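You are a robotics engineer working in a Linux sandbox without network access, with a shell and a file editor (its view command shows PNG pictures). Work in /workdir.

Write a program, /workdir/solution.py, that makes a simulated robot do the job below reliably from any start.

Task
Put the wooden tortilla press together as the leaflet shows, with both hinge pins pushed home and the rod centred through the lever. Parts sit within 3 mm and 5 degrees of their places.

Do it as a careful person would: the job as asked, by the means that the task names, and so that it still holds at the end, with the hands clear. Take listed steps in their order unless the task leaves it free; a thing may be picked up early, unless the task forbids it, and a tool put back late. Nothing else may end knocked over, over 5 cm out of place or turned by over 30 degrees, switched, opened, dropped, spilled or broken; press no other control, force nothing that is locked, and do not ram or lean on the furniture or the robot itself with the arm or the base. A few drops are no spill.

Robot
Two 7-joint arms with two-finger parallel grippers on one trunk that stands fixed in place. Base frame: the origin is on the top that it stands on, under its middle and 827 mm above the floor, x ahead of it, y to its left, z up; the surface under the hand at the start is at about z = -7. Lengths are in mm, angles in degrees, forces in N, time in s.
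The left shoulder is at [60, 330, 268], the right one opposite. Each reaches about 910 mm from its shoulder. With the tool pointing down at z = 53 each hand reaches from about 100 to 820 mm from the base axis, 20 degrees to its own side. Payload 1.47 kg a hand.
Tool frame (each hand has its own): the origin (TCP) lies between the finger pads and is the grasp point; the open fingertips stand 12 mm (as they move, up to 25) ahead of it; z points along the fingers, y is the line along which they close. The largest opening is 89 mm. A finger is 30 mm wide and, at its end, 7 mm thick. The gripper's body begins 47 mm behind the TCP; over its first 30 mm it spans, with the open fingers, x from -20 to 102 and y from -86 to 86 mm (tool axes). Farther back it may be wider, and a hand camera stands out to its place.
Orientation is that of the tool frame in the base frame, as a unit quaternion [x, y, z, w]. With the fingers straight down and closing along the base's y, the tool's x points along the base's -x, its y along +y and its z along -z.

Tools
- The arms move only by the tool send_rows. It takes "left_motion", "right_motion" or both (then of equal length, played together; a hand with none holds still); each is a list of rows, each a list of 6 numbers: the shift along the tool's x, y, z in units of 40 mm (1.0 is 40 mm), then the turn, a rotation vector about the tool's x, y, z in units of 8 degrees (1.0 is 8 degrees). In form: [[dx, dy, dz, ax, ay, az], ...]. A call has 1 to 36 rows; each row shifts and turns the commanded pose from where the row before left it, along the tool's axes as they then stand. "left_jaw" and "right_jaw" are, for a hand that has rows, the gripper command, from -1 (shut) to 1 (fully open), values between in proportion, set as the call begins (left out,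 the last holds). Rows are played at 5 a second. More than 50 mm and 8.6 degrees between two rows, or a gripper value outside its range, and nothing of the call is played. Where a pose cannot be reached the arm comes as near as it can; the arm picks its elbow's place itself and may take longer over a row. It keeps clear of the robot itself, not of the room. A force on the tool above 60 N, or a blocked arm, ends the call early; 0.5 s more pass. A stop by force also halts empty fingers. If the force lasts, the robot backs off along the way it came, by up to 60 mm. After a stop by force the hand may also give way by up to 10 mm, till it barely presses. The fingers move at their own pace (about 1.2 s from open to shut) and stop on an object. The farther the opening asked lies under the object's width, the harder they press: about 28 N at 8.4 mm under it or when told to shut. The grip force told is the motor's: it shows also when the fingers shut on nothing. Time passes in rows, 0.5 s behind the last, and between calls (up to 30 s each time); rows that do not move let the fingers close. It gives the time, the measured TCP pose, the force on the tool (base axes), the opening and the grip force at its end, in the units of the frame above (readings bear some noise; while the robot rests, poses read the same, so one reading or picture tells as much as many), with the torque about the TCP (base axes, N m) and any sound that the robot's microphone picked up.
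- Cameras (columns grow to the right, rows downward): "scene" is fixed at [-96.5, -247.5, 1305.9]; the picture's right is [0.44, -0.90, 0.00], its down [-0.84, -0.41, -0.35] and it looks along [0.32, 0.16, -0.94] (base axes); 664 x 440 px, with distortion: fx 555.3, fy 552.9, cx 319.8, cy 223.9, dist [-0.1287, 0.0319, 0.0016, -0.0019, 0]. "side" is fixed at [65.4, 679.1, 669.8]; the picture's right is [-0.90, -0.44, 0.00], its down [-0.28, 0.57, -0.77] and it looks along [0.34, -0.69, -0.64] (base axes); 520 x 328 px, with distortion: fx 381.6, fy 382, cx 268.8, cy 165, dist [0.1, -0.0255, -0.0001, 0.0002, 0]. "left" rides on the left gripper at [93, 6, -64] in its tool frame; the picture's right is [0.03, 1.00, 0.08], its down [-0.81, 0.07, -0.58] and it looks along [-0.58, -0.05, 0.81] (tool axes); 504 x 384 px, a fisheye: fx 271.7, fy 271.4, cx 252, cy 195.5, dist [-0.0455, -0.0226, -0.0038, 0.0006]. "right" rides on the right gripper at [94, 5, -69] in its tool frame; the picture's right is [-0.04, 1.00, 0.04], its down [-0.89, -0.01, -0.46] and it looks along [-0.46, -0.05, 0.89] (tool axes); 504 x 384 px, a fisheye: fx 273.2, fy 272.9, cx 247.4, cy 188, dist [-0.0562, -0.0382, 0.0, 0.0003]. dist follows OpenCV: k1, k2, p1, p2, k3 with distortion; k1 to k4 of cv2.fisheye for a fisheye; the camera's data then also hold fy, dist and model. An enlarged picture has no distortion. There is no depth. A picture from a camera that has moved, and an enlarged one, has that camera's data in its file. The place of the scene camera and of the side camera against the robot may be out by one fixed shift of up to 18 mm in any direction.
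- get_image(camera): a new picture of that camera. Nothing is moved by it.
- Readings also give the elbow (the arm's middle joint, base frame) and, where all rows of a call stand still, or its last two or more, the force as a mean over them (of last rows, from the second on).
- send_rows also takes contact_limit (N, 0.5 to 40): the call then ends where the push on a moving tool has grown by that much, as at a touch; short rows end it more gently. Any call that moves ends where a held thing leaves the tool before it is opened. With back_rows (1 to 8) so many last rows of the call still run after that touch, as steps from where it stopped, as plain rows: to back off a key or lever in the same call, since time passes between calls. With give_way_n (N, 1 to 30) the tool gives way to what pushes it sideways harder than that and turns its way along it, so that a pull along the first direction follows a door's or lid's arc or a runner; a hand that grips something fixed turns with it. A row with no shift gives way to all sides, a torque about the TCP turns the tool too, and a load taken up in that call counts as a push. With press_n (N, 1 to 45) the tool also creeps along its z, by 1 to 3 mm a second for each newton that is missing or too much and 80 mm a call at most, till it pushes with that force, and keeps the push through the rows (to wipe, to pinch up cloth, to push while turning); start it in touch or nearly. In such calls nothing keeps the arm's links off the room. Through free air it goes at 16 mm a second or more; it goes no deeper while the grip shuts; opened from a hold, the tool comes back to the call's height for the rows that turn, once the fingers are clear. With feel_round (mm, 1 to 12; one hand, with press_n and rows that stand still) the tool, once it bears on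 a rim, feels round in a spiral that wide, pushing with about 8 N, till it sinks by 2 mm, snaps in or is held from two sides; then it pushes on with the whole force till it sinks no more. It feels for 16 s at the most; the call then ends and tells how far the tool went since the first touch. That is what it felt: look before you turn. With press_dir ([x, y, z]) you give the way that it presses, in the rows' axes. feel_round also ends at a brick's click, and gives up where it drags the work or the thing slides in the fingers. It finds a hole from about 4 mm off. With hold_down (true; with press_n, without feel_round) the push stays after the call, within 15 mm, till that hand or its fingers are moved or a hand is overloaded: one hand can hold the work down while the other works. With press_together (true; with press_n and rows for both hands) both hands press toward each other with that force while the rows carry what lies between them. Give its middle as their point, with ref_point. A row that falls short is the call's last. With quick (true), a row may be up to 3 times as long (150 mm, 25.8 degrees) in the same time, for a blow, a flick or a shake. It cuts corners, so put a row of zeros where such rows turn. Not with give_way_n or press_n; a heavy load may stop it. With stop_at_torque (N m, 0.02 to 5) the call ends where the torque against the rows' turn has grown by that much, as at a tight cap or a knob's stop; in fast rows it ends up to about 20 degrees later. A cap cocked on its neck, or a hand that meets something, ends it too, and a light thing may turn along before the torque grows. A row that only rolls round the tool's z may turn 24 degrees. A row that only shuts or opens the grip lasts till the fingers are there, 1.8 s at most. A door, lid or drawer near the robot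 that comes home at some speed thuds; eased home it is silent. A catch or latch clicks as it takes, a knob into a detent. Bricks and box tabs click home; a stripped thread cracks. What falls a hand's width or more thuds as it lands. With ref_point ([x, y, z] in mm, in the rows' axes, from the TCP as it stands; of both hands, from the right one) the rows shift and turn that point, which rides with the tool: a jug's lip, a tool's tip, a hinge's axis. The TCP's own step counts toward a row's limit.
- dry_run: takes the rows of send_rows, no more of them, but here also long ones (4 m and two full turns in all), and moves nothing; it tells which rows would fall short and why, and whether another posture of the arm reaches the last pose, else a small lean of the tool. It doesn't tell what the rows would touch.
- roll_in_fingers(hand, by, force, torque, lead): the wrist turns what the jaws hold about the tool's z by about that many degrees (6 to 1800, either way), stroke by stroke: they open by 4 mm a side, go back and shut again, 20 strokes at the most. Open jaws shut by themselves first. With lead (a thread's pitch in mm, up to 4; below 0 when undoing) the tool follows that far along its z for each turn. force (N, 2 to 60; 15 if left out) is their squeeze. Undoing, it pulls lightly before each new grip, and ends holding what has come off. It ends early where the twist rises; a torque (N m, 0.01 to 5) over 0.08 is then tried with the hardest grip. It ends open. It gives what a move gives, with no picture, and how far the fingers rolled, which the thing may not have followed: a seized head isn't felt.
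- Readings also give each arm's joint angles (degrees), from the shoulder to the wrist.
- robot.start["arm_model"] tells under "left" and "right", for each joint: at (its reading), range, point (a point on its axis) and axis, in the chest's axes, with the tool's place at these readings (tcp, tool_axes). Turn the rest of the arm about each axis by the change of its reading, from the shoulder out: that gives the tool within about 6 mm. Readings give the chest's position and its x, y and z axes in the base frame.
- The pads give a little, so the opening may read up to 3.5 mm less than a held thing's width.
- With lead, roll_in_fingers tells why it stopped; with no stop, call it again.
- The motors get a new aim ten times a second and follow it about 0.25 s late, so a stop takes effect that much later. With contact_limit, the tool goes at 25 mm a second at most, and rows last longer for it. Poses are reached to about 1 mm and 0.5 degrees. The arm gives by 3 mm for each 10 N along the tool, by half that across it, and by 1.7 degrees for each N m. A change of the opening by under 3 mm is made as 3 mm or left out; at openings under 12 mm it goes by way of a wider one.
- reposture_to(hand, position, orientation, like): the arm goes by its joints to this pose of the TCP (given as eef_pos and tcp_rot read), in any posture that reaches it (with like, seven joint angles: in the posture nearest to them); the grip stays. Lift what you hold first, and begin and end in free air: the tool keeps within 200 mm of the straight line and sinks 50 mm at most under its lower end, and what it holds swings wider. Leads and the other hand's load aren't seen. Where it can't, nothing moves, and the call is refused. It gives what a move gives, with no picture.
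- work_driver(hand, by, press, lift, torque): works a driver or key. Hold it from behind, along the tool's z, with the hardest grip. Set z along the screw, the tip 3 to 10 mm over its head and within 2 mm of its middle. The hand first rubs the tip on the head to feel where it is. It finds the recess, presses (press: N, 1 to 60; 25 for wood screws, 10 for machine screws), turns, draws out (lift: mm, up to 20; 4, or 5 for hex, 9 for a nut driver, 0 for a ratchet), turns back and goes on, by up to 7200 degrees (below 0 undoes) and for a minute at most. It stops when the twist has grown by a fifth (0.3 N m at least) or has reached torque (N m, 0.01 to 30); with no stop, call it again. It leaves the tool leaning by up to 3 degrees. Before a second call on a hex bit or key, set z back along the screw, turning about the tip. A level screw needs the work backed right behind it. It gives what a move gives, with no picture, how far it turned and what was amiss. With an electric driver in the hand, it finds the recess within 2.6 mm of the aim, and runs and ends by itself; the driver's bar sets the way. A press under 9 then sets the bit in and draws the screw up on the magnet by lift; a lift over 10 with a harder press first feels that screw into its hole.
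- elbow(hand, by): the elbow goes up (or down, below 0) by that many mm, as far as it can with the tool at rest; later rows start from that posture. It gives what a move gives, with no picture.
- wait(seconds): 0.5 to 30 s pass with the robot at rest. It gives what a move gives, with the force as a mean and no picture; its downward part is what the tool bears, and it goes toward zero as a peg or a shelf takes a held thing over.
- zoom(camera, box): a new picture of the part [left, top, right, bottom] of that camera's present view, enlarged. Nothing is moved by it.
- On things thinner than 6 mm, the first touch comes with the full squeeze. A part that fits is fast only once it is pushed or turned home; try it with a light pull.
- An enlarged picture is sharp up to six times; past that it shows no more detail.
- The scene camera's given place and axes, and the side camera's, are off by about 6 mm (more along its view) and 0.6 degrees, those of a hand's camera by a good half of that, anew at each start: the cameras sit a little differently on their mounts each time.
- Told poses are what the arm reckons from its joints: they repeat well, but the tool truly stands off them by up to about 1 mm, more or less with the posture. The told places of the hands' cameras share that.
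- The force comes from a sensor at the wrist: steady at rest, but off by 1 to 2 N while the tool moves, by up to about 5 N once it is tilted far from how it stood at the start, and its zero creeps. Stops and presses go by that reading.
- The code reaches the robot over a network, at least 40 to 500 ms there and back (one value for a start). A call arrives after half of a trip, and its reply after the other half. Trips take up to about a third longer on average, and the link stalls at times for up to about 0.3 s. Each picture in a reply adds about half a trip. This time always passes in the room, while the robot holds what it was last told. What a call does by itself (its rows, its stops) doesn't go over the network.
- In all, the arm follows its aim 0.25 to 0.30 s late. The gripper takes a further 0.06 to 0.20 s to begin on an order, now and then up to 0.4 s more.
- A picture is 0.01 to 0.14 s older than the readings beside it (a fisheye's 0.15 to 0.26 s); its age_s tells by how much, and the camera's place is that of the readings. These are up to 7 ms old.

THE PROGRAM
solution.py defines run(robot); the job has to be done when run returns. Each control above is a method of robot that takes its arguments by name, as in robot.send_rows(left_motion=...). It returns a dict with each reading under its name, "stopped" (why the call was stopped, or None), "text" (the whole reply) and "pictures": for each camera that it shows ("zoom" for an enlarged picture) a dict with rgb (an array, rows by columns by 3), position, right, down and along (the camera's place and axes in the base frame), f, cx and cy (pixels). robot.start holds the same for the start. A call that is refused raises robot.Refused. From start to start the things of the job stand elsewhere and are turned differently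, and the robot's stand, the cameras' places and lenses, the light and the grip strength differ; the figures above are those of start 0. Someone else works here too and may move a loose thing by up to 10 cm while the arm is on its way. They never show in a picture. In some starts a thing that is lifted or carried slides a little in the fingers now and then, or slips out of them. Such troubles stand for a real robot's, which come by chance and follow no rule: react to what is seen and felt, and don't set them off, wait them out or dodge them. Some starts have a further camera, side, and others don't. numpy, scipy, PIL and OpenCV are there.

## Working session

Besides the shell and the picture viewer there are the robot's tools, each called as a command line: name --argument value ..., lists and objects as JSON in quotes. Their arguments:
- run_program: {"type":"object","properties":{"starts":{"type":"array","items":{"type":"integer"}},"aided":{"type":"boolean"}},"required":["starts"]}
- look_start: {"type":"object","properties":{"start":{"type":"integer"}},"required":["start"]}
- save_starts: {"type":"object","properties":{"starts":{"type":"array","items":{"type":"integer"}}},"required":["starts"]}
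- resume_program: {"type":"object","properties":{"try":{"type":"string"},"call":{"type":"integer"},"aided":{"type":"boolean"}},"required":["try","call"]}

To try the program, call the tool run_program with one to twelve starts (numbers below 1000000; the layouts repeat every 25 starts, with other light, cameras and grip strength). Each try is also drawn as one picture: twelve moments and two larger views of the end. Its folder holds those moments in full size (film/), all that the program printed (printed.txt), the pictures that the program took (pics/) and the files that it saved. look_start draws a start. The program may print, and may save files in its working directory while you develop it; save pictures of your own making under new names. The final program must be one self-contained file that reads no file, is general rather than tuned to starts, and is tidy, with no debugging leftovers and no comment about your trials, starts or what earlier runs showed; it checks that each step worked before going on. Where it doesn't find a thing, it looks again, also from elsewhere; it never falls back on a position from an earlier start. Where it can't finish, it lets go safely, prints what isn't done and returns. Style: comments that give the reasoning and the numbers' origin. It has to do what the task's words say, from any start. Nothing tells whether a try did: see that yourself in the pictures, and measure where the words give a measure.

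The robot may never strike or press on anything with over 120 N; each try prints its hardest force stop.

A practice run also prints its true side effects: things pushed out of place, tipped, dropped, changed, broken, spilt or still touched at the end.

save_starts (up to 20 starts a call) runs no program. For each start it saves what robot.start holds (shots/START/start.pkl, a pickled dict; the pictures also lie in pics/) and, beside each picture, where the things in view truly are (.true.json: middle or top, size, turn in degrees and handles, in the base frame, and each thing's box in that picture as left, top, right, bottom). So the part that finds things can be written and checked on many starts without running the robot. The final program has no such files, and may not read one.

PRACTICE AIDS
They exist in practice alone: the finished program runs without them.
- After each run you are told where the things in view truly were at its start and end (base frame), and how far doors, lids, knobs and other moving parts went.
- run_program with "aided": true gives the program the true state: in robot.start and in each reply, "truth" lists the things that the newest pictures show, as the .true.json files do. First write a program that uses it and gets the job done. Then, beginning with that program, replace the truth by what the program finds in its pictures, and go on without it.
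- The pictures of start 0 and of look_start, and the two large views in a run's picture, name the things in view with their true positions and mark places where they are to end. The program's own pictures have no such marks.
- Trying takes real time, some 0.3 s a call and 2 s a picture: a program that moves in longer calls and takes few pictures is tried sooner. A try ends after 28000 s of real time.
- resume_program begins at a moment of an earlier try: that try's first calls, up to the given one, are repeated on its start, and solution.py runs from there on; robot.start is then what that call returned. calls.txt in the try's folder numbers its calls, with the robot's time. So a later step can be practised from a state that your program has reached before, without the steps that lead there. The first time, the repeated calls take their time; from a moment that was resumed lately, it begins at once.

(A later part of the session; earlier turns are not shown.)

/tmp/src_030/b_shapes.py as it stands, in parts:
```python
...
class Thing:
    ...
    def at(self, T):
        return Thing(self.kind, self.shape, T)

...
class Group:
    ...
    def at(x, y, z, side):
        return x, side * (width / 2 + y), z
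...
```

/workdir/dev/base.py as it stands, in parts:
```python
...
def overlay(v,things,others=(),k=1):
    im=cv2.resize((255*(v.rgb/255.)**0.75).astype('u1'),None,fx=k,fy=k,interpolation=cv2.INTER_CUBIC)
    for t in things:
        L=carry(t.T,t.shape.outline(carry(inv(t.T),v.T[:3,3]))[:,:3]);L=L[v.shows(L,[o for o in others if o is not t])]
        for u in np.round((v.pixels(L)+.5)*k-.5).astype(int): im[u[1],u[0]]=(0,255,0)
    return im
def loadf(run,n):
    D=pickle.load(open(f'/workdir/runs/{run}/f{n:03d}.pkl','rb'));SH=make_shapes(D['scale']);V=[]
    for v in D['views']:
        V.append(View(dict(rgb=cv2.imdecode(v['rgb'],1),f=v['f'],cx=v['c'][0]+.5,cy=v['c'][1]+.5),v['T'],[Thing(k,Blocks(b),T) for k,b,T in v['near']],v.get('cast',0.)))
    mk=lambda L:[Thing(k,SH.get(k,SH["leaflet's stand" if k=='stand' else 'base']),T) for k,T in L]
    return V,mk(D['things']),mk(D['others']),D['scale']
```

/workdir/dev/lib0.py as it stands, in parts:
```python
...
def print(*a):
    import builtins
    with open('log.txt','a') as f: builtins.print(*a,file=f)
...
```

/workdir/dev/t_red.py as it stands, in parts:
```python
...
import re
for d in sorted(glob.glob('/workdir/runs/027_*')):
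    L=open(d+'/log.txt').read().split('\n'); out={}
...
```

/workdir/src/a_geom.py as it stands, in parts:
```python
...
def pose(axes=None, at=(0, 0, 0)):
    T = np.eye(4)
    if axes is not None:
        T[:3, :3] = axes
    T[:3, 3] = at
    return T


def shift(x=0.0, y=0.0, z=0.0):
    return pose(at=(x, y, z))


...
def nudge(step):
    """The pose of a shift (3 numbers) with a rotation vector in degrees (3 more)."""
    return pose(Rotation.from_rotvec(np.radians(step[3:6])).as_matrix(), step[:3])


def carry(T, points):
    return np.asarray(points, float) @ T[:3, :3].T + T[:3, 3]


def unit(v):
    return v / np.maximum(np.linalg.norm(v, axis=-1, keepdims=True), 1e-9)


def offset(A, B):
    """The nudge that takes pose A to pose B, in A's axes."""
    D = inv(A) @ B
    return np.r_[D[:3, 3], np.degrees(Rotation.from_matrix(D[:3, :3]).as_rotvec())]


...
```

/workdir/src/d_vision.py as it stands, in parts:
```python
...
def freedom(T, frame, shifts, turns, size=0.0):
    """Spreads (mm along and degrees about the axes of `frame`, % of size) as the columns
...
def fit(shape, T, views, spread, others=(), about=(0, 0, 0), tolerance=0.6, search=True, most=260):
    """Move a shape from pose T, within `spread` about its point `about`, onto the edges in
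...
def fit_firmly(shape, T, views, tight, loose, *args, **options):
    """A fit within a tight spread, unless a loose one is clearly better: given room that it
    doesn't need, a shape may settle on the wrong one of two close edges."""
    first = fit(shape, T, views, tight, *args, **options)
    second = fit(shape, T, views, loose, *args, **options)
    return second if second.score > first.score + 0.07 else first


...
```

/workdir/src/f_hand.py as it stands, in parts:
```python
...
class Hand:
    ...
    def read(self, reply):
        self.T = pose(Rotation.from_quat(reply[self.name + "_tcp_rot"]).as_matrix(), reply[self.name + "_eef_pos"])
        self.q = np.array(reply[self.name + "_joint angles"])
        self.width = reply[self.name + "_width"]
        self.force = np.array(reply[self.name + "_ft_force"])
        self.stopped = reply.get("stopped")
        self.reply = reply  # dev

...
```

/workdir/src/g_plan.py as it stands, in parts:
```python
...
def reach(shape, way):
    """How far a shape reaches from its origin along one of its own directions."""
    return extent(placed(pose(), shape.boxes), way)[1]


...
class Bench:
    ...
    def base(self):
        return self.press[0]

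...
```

View /workdir/v/a1.png

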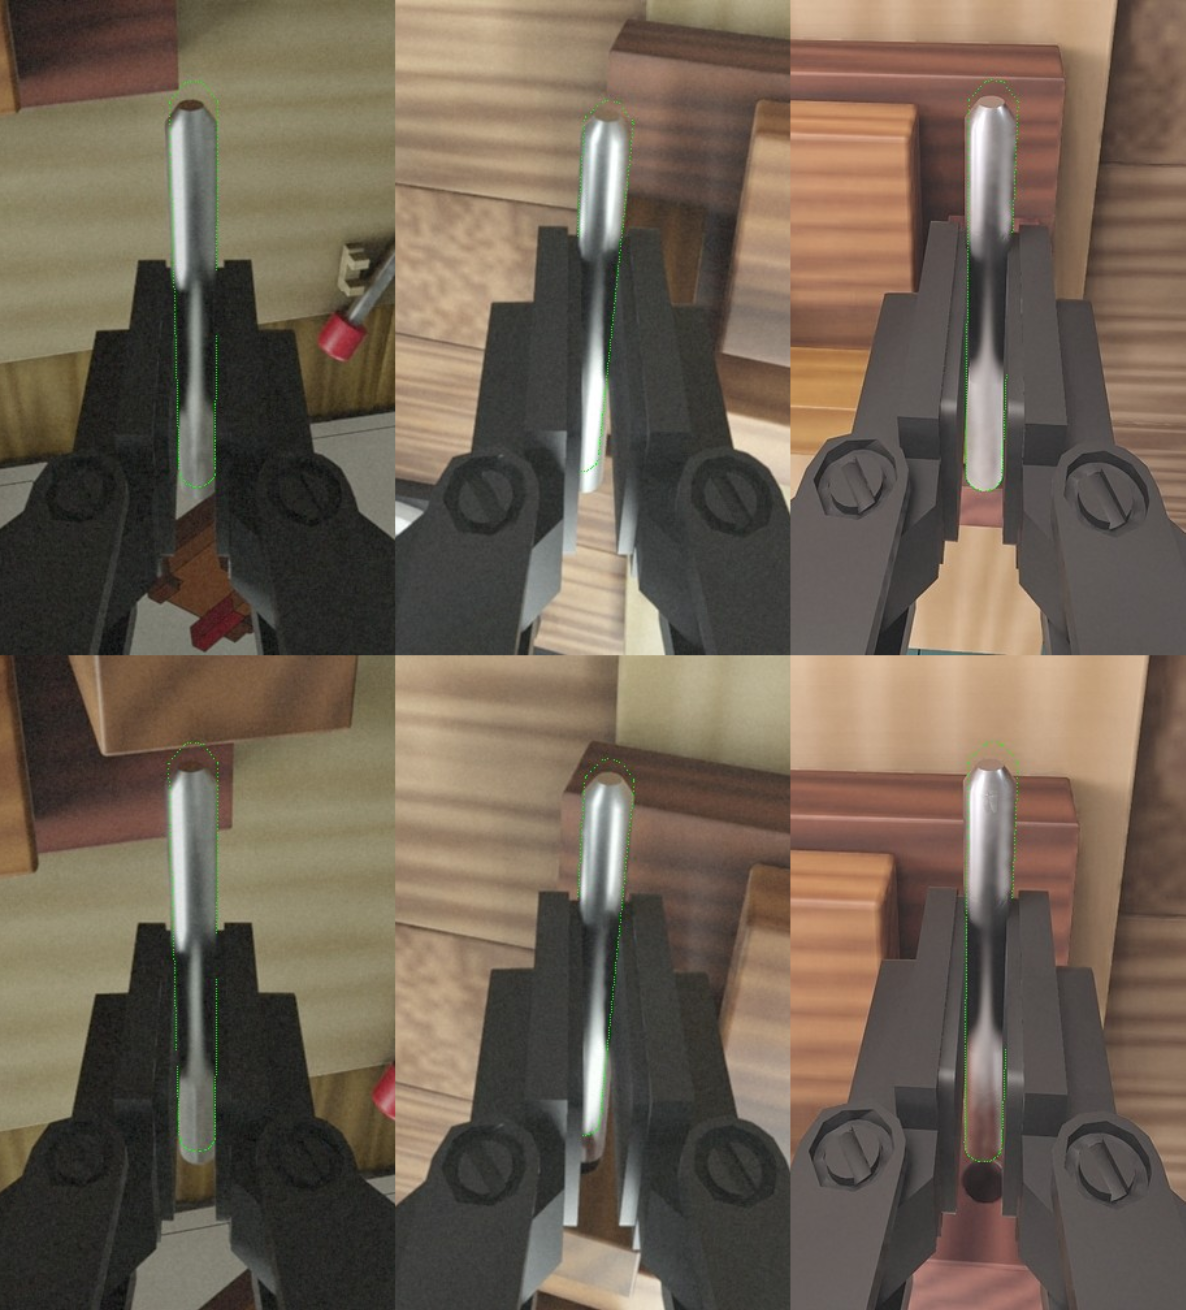

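```bash
cd /workdir && sed -n 138,160p src/b_shapes.py; cat > dev/t_rodhand.py <<'EOF'
exec(open('/workdir/dev/base.py').read())
import re
kind=sys.argv[1]
class Ends:
    def __init__(s,shape,k): s.shape,s.paint,s.k=shape,shape.paint,k
    def outline(s,eye):
        L=s.shape.outline(eye); side=np.abs(L[:,3])>0.99
        return np.r_[L[side][::s.k],L[~side]]
pads=shift(z=15);ims=[]
for d in sorted(glob.glob('/workdir/runs/02[67]_*')+glob.glob('/workdir/runs/03*')):
    run=d.split('/')[-1]
    if not os.path.exists(d+'/log.txt'): continue
    L=open(d+'/log.txt').read().splitlines();fresh=False
    for k,l in enumerate(L):
        if 'MOVE '+kind in l: fresh=True
        if 'in hand '+kind in l and fresh:
            fresh=False;n=int(L[k+1].split()[-1]);off=np.array(l.split('[')[1].rstrip(']').split(),float)
            V,(t,),_,s=loadf(run,n);T=pads@inv(nudge(off))@inv(pads)@t.T
            out=[]
            for sh in (t.shape,Ends(t.shape,int(sys.argv[2]))):
                for sp in (freedom(T,pose(),(.3,.2,.3),.2,.7),freedom(T,pose(),(.7,.4,3),(.5,3,.7),.7)):
                    f=fit(sh,T,V,sp,about=carry(inv(T),pads[:3,3]),tolerance=.4,most=400);o=offset(pads,f.T@inv(T)@pads)
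                    out.append(f'{f.score:.2f} [{o[0]:4.1f} {o[1]:4.1f} {o[2]:4.1f} {o[4]:4.1f}]')
            print(len(ims),run,n,len(sh.outline(carry(inv(T),V[0].T[:3,3]))),*out)
            ims.append(np.vstack([overlay(V[0],[t.at(P)])[40:440,215:290] for P in (T,f.T)]))
cv2.imwrite('/workdir/v/a1.png',np.hstack(ims[:22])[...,::-1])
EOF
python dev/t_rodhand.py rod 6
```

```text
        found = [np.empty((0, 6))]
        for i, side in itertools.product(range(len(steps)), (-1, 1)):
            phi = bearing + side * limb[i]
            if abs(facing[i]) < 1:
                found.append(dots(*[(a, r * np.cos(phi), r * np.sin(phi))
                                    for a, r in self.profile[i:i + 2]], 0.7))
            if i:
                count = int(abs(limb[i] - limb[i - 1]) * radius[i] / 0.5)
                arc = bearing + side * np.linspace(limb[i - 1], limb[i], count + 2)[1:-1]
                found.append(np.c_[0 * arc + x[i], radius[i] * np.cos(arc), radius[i] * np.sin(arc),
                                   0 * arc, -np.sin(arc), np.cos(arc)])
        lines = np.vstack(found)
        ray = lines[:, None, :3] + unit(eye - lines[:, :3])[:, None] * np.arange(1, 60, 2.0)[:, None]
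        skin = np.interp(ray[..., 0], *self.profile.T, left=0, right=0)
        return lines[(np.hypot(ray[..., 1], ray[..., 2]) > skin - 0.2).all(1)]


class Blocks:
    """A shape that is only ever in the way."""

    def __init__(self, boxes):
        self.boxes = np.array(boxes)

0 026_start0 92 85 0.75 [ 0.1  0.1  0.1 -0.0] 1.00 [ 0.0  0.2  0.3 -0.2] 0.84 [ 0.1  0.1  0.1 -0.0] 0.84 [ 0.0  0.1  0.5 -0.1]
1 026_start0 98 85 0.84 [-0.1  0.0 -0.1  0.0] 0.86 [ 0.1 -0.0 -0.4  0.7] 0.89 [-0.1  0.0 -0.0  0.0] 0.91 [-0.0 -0.0 -0.3  0.5]
2 026_start0 103 85 0.60 [-0.1  0.1 -0.1  0.0] 0.94 [-0.1  0.3 -0.3  0.1] 0.79 [-0.1  0.0 -0.1 -0.0] 0.81 [-0.0  0.1 -0.3  0.1]
3 026_start10 102 85 0.71 [ 0.1 -0.0  0.1 -0.0] 0.75 [ 0.1  0.0  0.7  0.2] 0.66 [ 0.1 -0.0  0.1 -0.0] 0.91 [ 0.0  0.0  0.7  0.2]
4 026_start3 124 85 0.02 [ 0.0 -0.1  0.0 -0.0] 0.41 [-0.1  0.4 -1.7  0.5] 0.14 [ 0.0 -0.0  0.0 -0.0] 0.27 [-0.1  0.0 -1.4  1.0]
5 026_start3 125 87 0.76 [-0.0 -0.0 -0.0  0.0] 0.74 [-0.0 -0.0  0.2 -0.1] 0.59 [-0.0 -0.0 -0.0  0.0] 0.64 [-0.0 -0.1  0.1  0.5]
6 026_start3 130 83 0.24 [-0.0  0.1 -0.0 -0.0] 0.66 [ 0.0 -0.7 -0.8 -1.0] 0.18 [-0.0  0.0 -0.0  0.0] 0.23 [-0.0  0.0 -0.8 -1.0]
7 027_start2 110 79 1.00 [ 0.1 -0.1 -0.0 -0.0] 1.07 [ 0.1 -0.1  0.1 -0.8] 0.83 [ 0.1 -0.0  0.0 -0.0] 1.09 [ 0.1 -0.0  0.2 -0.9]
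8 027_start25 88 83 0.86 [-0.1  0.0 -0.1 -0.0] 0.88 [-0.4  0.0  0.0 -0.1] 0.85 [-0.1 -0.0 -0.1 -0.0] 0.94 [-0.1  0.0 -0.5  0.5]
9 027_start35 78 85 0.85 [-0.1  0.1 -0.1 -0.0] 0.87 [-0.1  0.0 -0.7  0.2] 0.90 [-0.1  0.0 -0.1  0.0] 0.93 [-0.1 -0.0 -0.7  0.3]
10 027_start6 88 79 0.47 [ 0.0  0.0  0.1  0.0] 0.67 [ 0.1 -0.2  3.5  1.1] 0.44 [ 0.0 -0.0  0.1  0.0] 0.66 [-0.2  0.0 -1.3  2.1]
11 027_start7 101 85 0.13 [-0.0  0.1 -0.0  0.0] 0.53 [-0.0  0.9 -0.5 -0.4] 0.17 [ 0.0  0.0 -0.0 -0.0] 0.16 [ 0.0  0.1 -0.4 -0.5]
12 027_start8 86 73 0.63 [ 0.0  0.1  0.0  0.0] 0.79 [ 0.0  0.2  0.0 -0.1] 0.84 [ 0.0  0.0  0.0  0.0] 0.90 [ 0.0  0.1  0.1 -0.1]
13 027_start9 87 78 0.94 [-0.1 -0.0 -0.1 -0.0] 1.01 [-0.1 -0.1 -0.3  0.3] 1.02 [-0.1 -0.0 -0.1 -0.0] 0.97 [-0.1 -0.0 -0.5  0.5]
14 030_start1 81 83 0.12 [-0.0  0.0 -0.0  0.0] 0.60 [ 0.1 -1.0  1.0 -0.5] 0.05 [-0.0  0.0 -0.0  0.0] 0.17 [ 0.1  0.0  1.5 -0.2]
15 030_start28 87 83 0.71 [-0.0 -0.1 -0.0 -0.0] 0.77 [ 0.0  0.0 -0.2 -0.2] 0.77 [-0.0 -0.0 -0.1 -0.0] 0.89 [-0.0  0.1 -0.6  0.5]
16 030_start29 84 79 0.70 [-0.1 -0.0 -0.1 -0.0] 0.76 [-0.1 -0.1 -0.5  0.1] 0.86 [-0.1  0.0 -0.1 -0.0] 0.86 [-0.1  0.0 -0.5  0.0]
17 030_start32 76 83 0.31 [-0.0  0.0  0.0 -0.0] 0.98 [-0.1  0.7  0.2  0.2] 0.42 [-0.0  0.0 -0.0 -0.0] 0.52 [-0.2  0.1 -1.1  2.0]
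18 030_start34 113 82 0.84 [-0.1 -0.0 -0.1 -0.0] 0.84 [-0.0 -0.0 -0.1 -0.2] 0.89 [-0.0 -0.0 -0.1 -0.0] 0.90 [-0.0 -0.0 -0.2 -0.1]
19 030_start5 96 85 -0.17 [ 0.0 -0.1 -0.0 -0.0] 0.59 [-0.1  0.8  2.3  0.8] -0.07 [ 0.0 -0.0 -0.0  0.0] -0.08 [ 0.1 -0.0  1.1  0.1]
20 030_start5 105 85 0.54 [-0.0  0.2  0.1 -0.0] 0.68 [ 0.0  0.1  1.7 -0.3] 0.29 [ 0.0  0.0  0.0 -0.0] 0.53 [ 0.1  0.1  1.3 -0.7]
21 030_start5 107 83 0.71 [ 0.0  0.1  0.0 -0.0] 0.71 [-0.1  0.1  0.1 -0.3] 0.67 [ 0.0  0.0  0.0 -0.0] 0.66 [-0.0  0.0  0.0 -0.2]
22 030_start6 125 77 0.45 [-0.0 -0.1  0.0  0.0] 0.81 [-0.0 -0.2  1.8  1.0] 0.28 [ 0.0 -0.0  0.0  0.0] 0.85 [-0.3 -0.1 -0.1  3.8]
23 031_start28 10 85 0.62 [-0.1  0.0 -0.1  0.0] 0.72 [-0.2 -0.3  0.1  0.0] 0.75 [-0.1  0.0 -0.1  0.0] 0.73 [-0.0 -0.0 -0.3  0.3]
24 031_start28 12 85 0.72 [-0.0  0.0 -0.0  0.0] 0.76 [ 0.0  0.0  1.7 -2.8] 0.76 [-0.0  0.0 -0.0 -0.0] 0.88 [ 0.0  0.0 -0.2 -0.0]
25 032_start1 40 83 0.54 [-0.0  0.1 -0.0 -0.0] 0.81 [ 0.1  0.0  3.1 -0.6] 0.31 [-0.0  0.0 -0.0 -0.0] 0.70 [-0.2 -0.0 -1.4  1.6]
26 032_start25 39 85 0.71 [ 0.0 -0.0  0.0  0.0] 0.90 [ 0.3  0.2  2.9 -3.5] 0.80 [ 0.0 -0.0  0.0  0.0] 0.80 [-0.0 -0.0  0.1  0.1]
27 032_start28 51 85 0.49 [-0.0 -0.0 -0.0 -0.0] 0.60 [-0.0 -0.4  1.1 -1.6] 0.62 [-0.0 -0.0 -0.0 -0.0] 0.62 [-0.0 -0.0 -0.1 -0.0]
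28 032_start5 38 83 0.73 [-0.1 -0.1 -0.1 -0.0] 0.74 [-0.1 -0.3  1.9 -3.0] 0.64 [-0.1  0.0 -0.0 -0.0] 0.89 [-0.2 -0.1 -0.7  1.0]
29 032_start6 45 79 0.45 [-0.0  0.1 -0.0 -0.0] 0.71 [-0.0 -0.1  2.6  1.8] 0.44 [-0.0  0.0 -0.0 -0.0] 0.60 [-0.1  0.0 -0.8  0.4]
30 032_start9 48 82 0.59 [ 0.1  0.0  0.1  0.0] 0.87 [-0.1 -0.2  0.5 -0.2] 0.79 [ 0.1  0.0  0.1  0.0] 0.79 [ 0.0  0.0  0.2 -0.1]
```

View /workdir/v/a1.png

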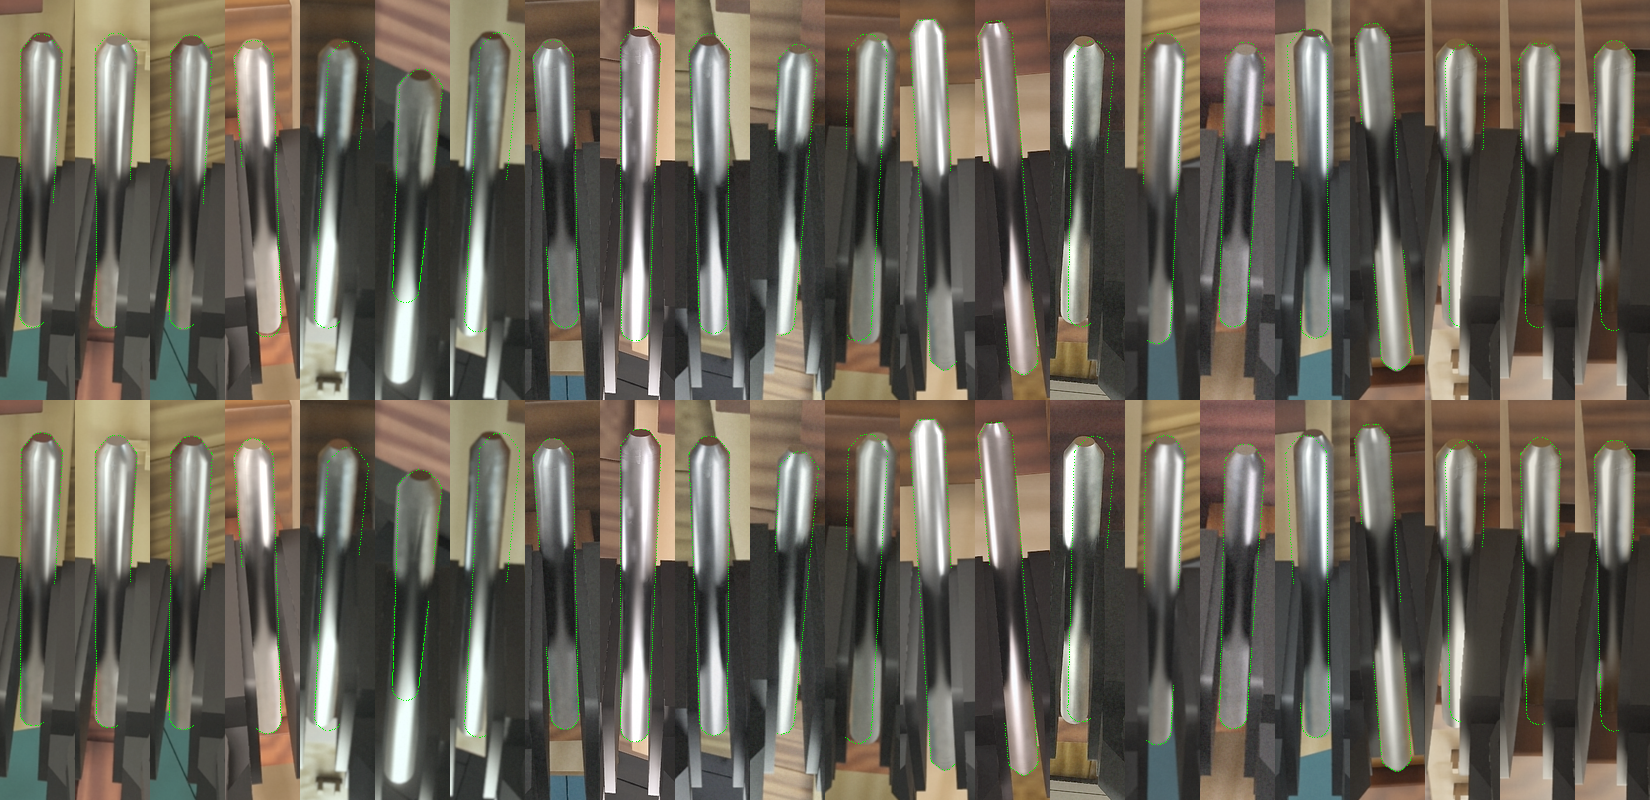

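```bash
cd /workdir && cat > dev/t_rodhand.py <<'EOF'
exec(open('/workdir/dev/base.py').read())
kind=sys.argv[1]
class Ends:
    def __init__(s,shape,k): s.shape,s.paint,s.k=shape,shape.paint,k
    def outline(s,eye):
        L=s.shape.outline(eye); side=np.abs(L[:,3])>0.99
        return np.repeat(L,np.where(side,1,s.k),0)
pads=shift(z=15);C=[]
for d in sorted(glob.glob('/workdir/runs/027_*')+glob.glob('/workdir/runs/03[02]*')):
    run=d.split('/')[-1]
    if not os.path.exists(d+'/log.txt'): continue
    L=open(d+'/log.txt').read().splitlines();fresh=False
    for k,l in enumerate(L):
        if 'MOVE '+kind in l: fresh=True
        if 'in hand '+kind in l and fresh:
            fresh=False;n=int(L[k+1].split()[-1]);off=np.array(l.split('[')[1].rstrip(']').split(),float)
            V,(t,),_,s=loadf(run,n);T=pads@inv(nudge(off))@inv(pads)@t.T
            if kind=='rod':T[1,3]=0
            C.append((run,n,V,t,T))
def est(c,k,tight,loose,sag=0):
    run,n,V,t,T0=c;T=shift(z=-sag)@T0
    f=fit_firmly(Ends(t.shape,k),T,V,freedom(T,pose(),*tight),freedom(T,pose(),*loose),about=carry(inv(T),pads[:3,3]),tolerance=.4,most=400)
    r=reach(t.shape,X)
    return [(carry(inv(T0)@f.T,(x,0,0))-(x,0,0))@T0[:3,:3].T@unit(np.cross(T0[:3,0],Y)) for x in (r,-r)],f.score
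for k,tight,loose in ((1,((.3,.2,.3),.2,.7),((.7,.4,3),(.5,3,.7),.7)),(5,((.3,.2,.3),.2,.7),((.7,.4,3),(.5,3,.7),.7)),(5,((.7,.4,.3),(.2,.2,.5),.7),((.7,.4,3),(.5,3,.7),.7)),(5,((.7,.4,.3),(.2,.2,.5),.7),((.7,.4,3),(.5,1,.7),.7))):
    print(k,tight,loose)
    for sag in (0,3):
        R=[est(c,k,tight,loose,sag) for c in C];E=np.abs([r[0] for r in R]);E=E.max(1) if kind=='rod' else E[:,0]
        print('  sag',sag,'n',len(E),'med',np.median(E).round(2),np.sort(E)[-9:].round(1),'score',np.sort([r[1] for r in R])[:3])
EOF
python dev/t_rodhand.py rod; python dev/t_rodhand.py pin
```

```text
1 ((0.3, 0.2, 0.3), 0.2, 0.7) ((0.7, 0.4, 3), (0.5, 3, 0.7), 0.7)
  sag 0 n 22 med 0.62 [1.2 1.5 1.5 2.  2.3 3.7 3.9 4.4 5.5] score [0.59 0.61 0.68]
  sag 3 n 22 med 1.54 [1.6 1.6 1.8 2.  2.  2.3 2.3 2.7 4. ] score [0.61 0.65 0.68]
5 ((0.3, 0.2, 0.3), 0.2, 0.7) ((0.7, 0.4, 3), (0.5, 3, 0.7), 0.7)
  sag 0 n 22 med 0.3 [0.3 0.4 1.1 1.5 2.  2.8 3.  3.4 3.9] score [0.56 0.62 0.64]
  sag 3 n 22 med 1.8 [2.2 2.2 2.6 3.2 3.8 4.  4.3 4.3 5.3] score [0.51 0.63 0.63]
5 ((0.7, 0.4, 0.3), (0.2, 0.2, 0.5), 0.7) ((0.7, 0.4, 3), (0.5, 3, 0.7), 0.7)
  sag 0 n 22 med 0.1 [0.1 0.1 0.1 0.2 0.2 0.2 0.3 1.1 3.4] score [0.54 0.58 0.61]
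  sag 3 n 22 med 1.8 [2.2 2.6 2.6 2.9 3.2 3.8 4.3 4.3 5.3] score [0.51 0.63 0.63]
5 ((0.7, 0.4, 0.3), (0.2, 0.2, 0.5), 0.7) ((0.7, 0.4, 3), (0.5, 1, 0.7), 0.7)
  sag 0 n 22 med 0.1 [0.1 0.1 0.1 0.1 0.2 0.2 0.2 0.3 1.1] score [0.54 0.58 0.61]
  sag 3 n 22 med 0.88 [1.  1.  1.  1.4 1.7 2.6 2.6 2.9 4.2] score [0.42 0.62 0.63]
1 ((0.3, 0.2, 0.3), 0.2, 0.7) ((0.7, 0.4, 3), (0.5, 3, 0.7), 0.7)
  sag 0 n 46 med 0.13 [0.7 0.8 0.9 0.9 1.6 1.6 1.9 1.9 2.7] score [0.61 0.67 0.71]
  sag 3 n 46 med 0.45 [1.2 1.3 1.6 1.6 1.7 2.1 2.2 2.4 2.8] score [0.65 0.72 0.73]
5 ((0.3, 0.2, 0.3), 0.2, 0.7) ((0.7, 0.4, 3), (0.5, 3, 0.7), 0.7)
  sag 0 n 46 med 0.14 [0.8 1.  1.5 1.5 1.5 2.1 2.2 2.8 2.9] score [0.7  0.71 0.76]
  sag 3 n 46 med 0.48 [2.2 2.2 2.5 2.5 2.8 2.8 2.9 2.9 3.1] score [0.55 0.7  0.72]
5 ((0.7, 0.4, 0.3), (0.2, 0.2, 0.5), 0.7) ((0.7, 0.4, 3), (0.5, 3, 0.7), 0.7)
  sag 0 n 46 med 0.1 [0.3 0.3 0.4 0.8 1.5 1.5 2.1 2.8 2.9] score [0.71 0.75 0.76]
  sag 3 n 46 med 0.73 [2.3 2.5 2.5 2.8 2.8 2.9 2.9 3.  3.1] score [0.55 0.7  0.72]
5 ((0.7, 0.4, 0.3), (0.2, 0.2, 0.5), 0.7) ((0.7, 0.4, 3), (0.5, 1, 0.7), 0.7)
  sag 0 n 46 med 0.11 [0.3 0.3 0.3 0.3 0.4 0.4 0.8 1.5 1.5] score [0.5  0.71 0.75]
  sag 3 n 46 med 0.4 [0.8 0.9 1.5 1.5 2.  2.  2.2 2.3 3. ] score [0.59 0.72 0.73]
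```

```bash
cd /workdir && python - <<'EOF'
s=open('dev/t_rodhand.py').read()
i=s.index('for k,tight,loose in');j=s.index('\n',i)
s=s[:i]+"for k,tight,loose in [(k,((.7,.4,.3),(.2,.2,.5),z),((.7,.4,3),(.5,p,.7),z)) for k,p,z in ((1,1,.7),(3,1,.7),(3,1,1.5),(3,.6,.7),(5,.6,1.5))]:"+s[j:]
open('dev/t_rodhand.py','w').write(s)
EOF
python dev/t_rodhand.py rod; python dev/t_rodhand.py pin
```

```text
1 ((0.7, 0.4, 0.3), (0.2, 0.2, 0.5), 0.7) ((0.7, 0.4, 3), (0.5, 1, 0.7), 0.7)
  sag 0 n 22 med 0.06 [0.1 0.5 0.6 0.6 1.  1.8 2.7 3.4 4.9] score [0.57 0.6  0.66]
  sag 3 n 22 med 0.73 [1.1 1.2 1.3 1.4 1.9 2.9 3.  3.  3. ] score [0.51 0.62 0.67]
3 ((0.7, 0.4, 0.3), (0.2, 0.2, 0.5), 0.7) ((0.7, 0.4, 3), (0.5, 1, 0.7), 0.7)
  sag 0 n 22 med 0.07 [0.1 0.1 0.1 0.1 0.1 0.2 0.2 0.2 1.1] score [0.46 0.54 0.55]
  sag 3 n 22 med 0.74 [1.  1.  1.1 1.4 1.5 1.7 2.9 3.1 4.2] score [0.43 0.51 0.57]
3 ((0.7, 0.4, 0.3), (0.2, 0.2, 0.5), 1.5) ((0.7, 0.4, 3), (0.5, 1, 0.7), 1.5)
  sag 0 n 22 med 0.09 [0.1 0.1 0.1 0.1 0.2 0.8 0.9 1.1 1.8] score [0.5  0.55 0.61]
  sag 3 n 22 med 0.87 [1.1 1.3 1.5 1.6 2.9 3.  3.  3.1 4.1] score [0.38 0.42 0.47]
3 ((0.7, 0.4, 0.3), (0.2, 0.2, 0.5), 0.7) ((0.7, 0.4, 3), (0.5, 0.6, 0.7), 0.7)
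  sag 0 n 22 med 0.07 [0.1 0.1 0.1 0.1 0.2 0.2 0.2 0.2 1.1] score [0.54 0.55 0.61]
  sag 3 n 22 med 0.54 [0.7 0.8 0.8 0.8 0.8 1.1 1.3 2.9 3. ] score [0.52 0.53 0.57]
5 ((0.7, 0.4, 0.3), (0.2, 0.2, 0.5), 1.5) ((0.7, 0.4, 3), (0.5, 0.6, 0.7), 1.5)
  sag 0 n 22 med 0.08 [0.1 0.1 0.1 0.1 0.2 0.2 0.5 0.5 0.8] score [0.29 0.55 0.58]
  sag 3 n 22 med 0.64 [0.8 0.8 0.8 1.3 2.9 3.  3.1 3.1 4.1] score [0.39 0.43 0.45]
1 ((0.7, 0.4, 0.3), (0.2, 0.2, 0.5), 0.7) ((0.7, 0.4, 3), (0.5, 1, 0.7), 0.7)
  sag 0 n 46 med 0.07 [0.2 0.2 0.2 0.3 0.3 0.4 0.5 0.6 0.8] score [0.52 0.66 0.72]
  sag 3 n 46 med 0.31 [0.6 0.6 0.7 0.8 0.9 1.  1.3 2.7 2.9] score [0.49 0.65 0.73]
3 ((0.7, 0.4, 0.3), (0.2, 0.2, 0.5), 0.7) ((0.7, 0.4, 3), (0.5, 1, 0.7), 0.7)
  sag 0 n 46 med 0.11 [0.3 0.3 0.3 0.4 0.4 0.8 1.4 1.4 1.8] score [0.41 0.71 0.76]
  sag 3 n 46 med 0.4 [0.8 0.9 1.  1.5 1.6 2.  2.  2.2 3. ] score [0.5  0.73 0.75]
3 ((0.7, 0.4, 0.3), (0.2, 0.2, 0.5), 1.5) ((0.7, 0.4, 3), (0.5, 1, 0.7), 1.5)
  sag 0 n 46 med 0.08 [0.1 0.2 0.2 0.2 0.3 0.4 0.5 0.6 0.8] score [0.62 0.68 0.7 ]
  sag 3 n 46 med 0.33 [0.7 0.8 0.9 0.9 1.3 1.8 1.8 2.4 3.1] score [0.36 0.71 0.75]
3 ((0.7, 0.4, 0.3), (0.2, 0.2, 0.5), 0.7) ((0.7, 0.4, 3), (0.5, 0.6, 0.7), 0.7)
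  sag 0 n 46 med 0.1 [0.2 0.3 0.3 0.3 0.4 0.6 0.8 1.3 1.4] score [0.41 0.71 0.75]
  sag 3 n 46 med 0.38 [0.7 0.8 1.  1.1 1.5 1.5 2.  2.2 3. ] score [0.44 0.72 0.76]
5 ((0.7, 0.4, 0.3), (0.2, 0.2, 0.5), 1.5) ((0.7, 0.4, 3), (0.5, 0.6, 0.7), 1.5)
  sag 0 n 46 med 0.09 [0.2 0.3 0.5 0.5 0.5 0.6 0.8 0.9 1.6] score [0.65 0.7  0.71]
  sag 3 n 46 med 0.3 [0.6 0.7 1.  1.  1.2 1.8 2.5 2.8 3.1] score [0.29 0.72 0.72]
```

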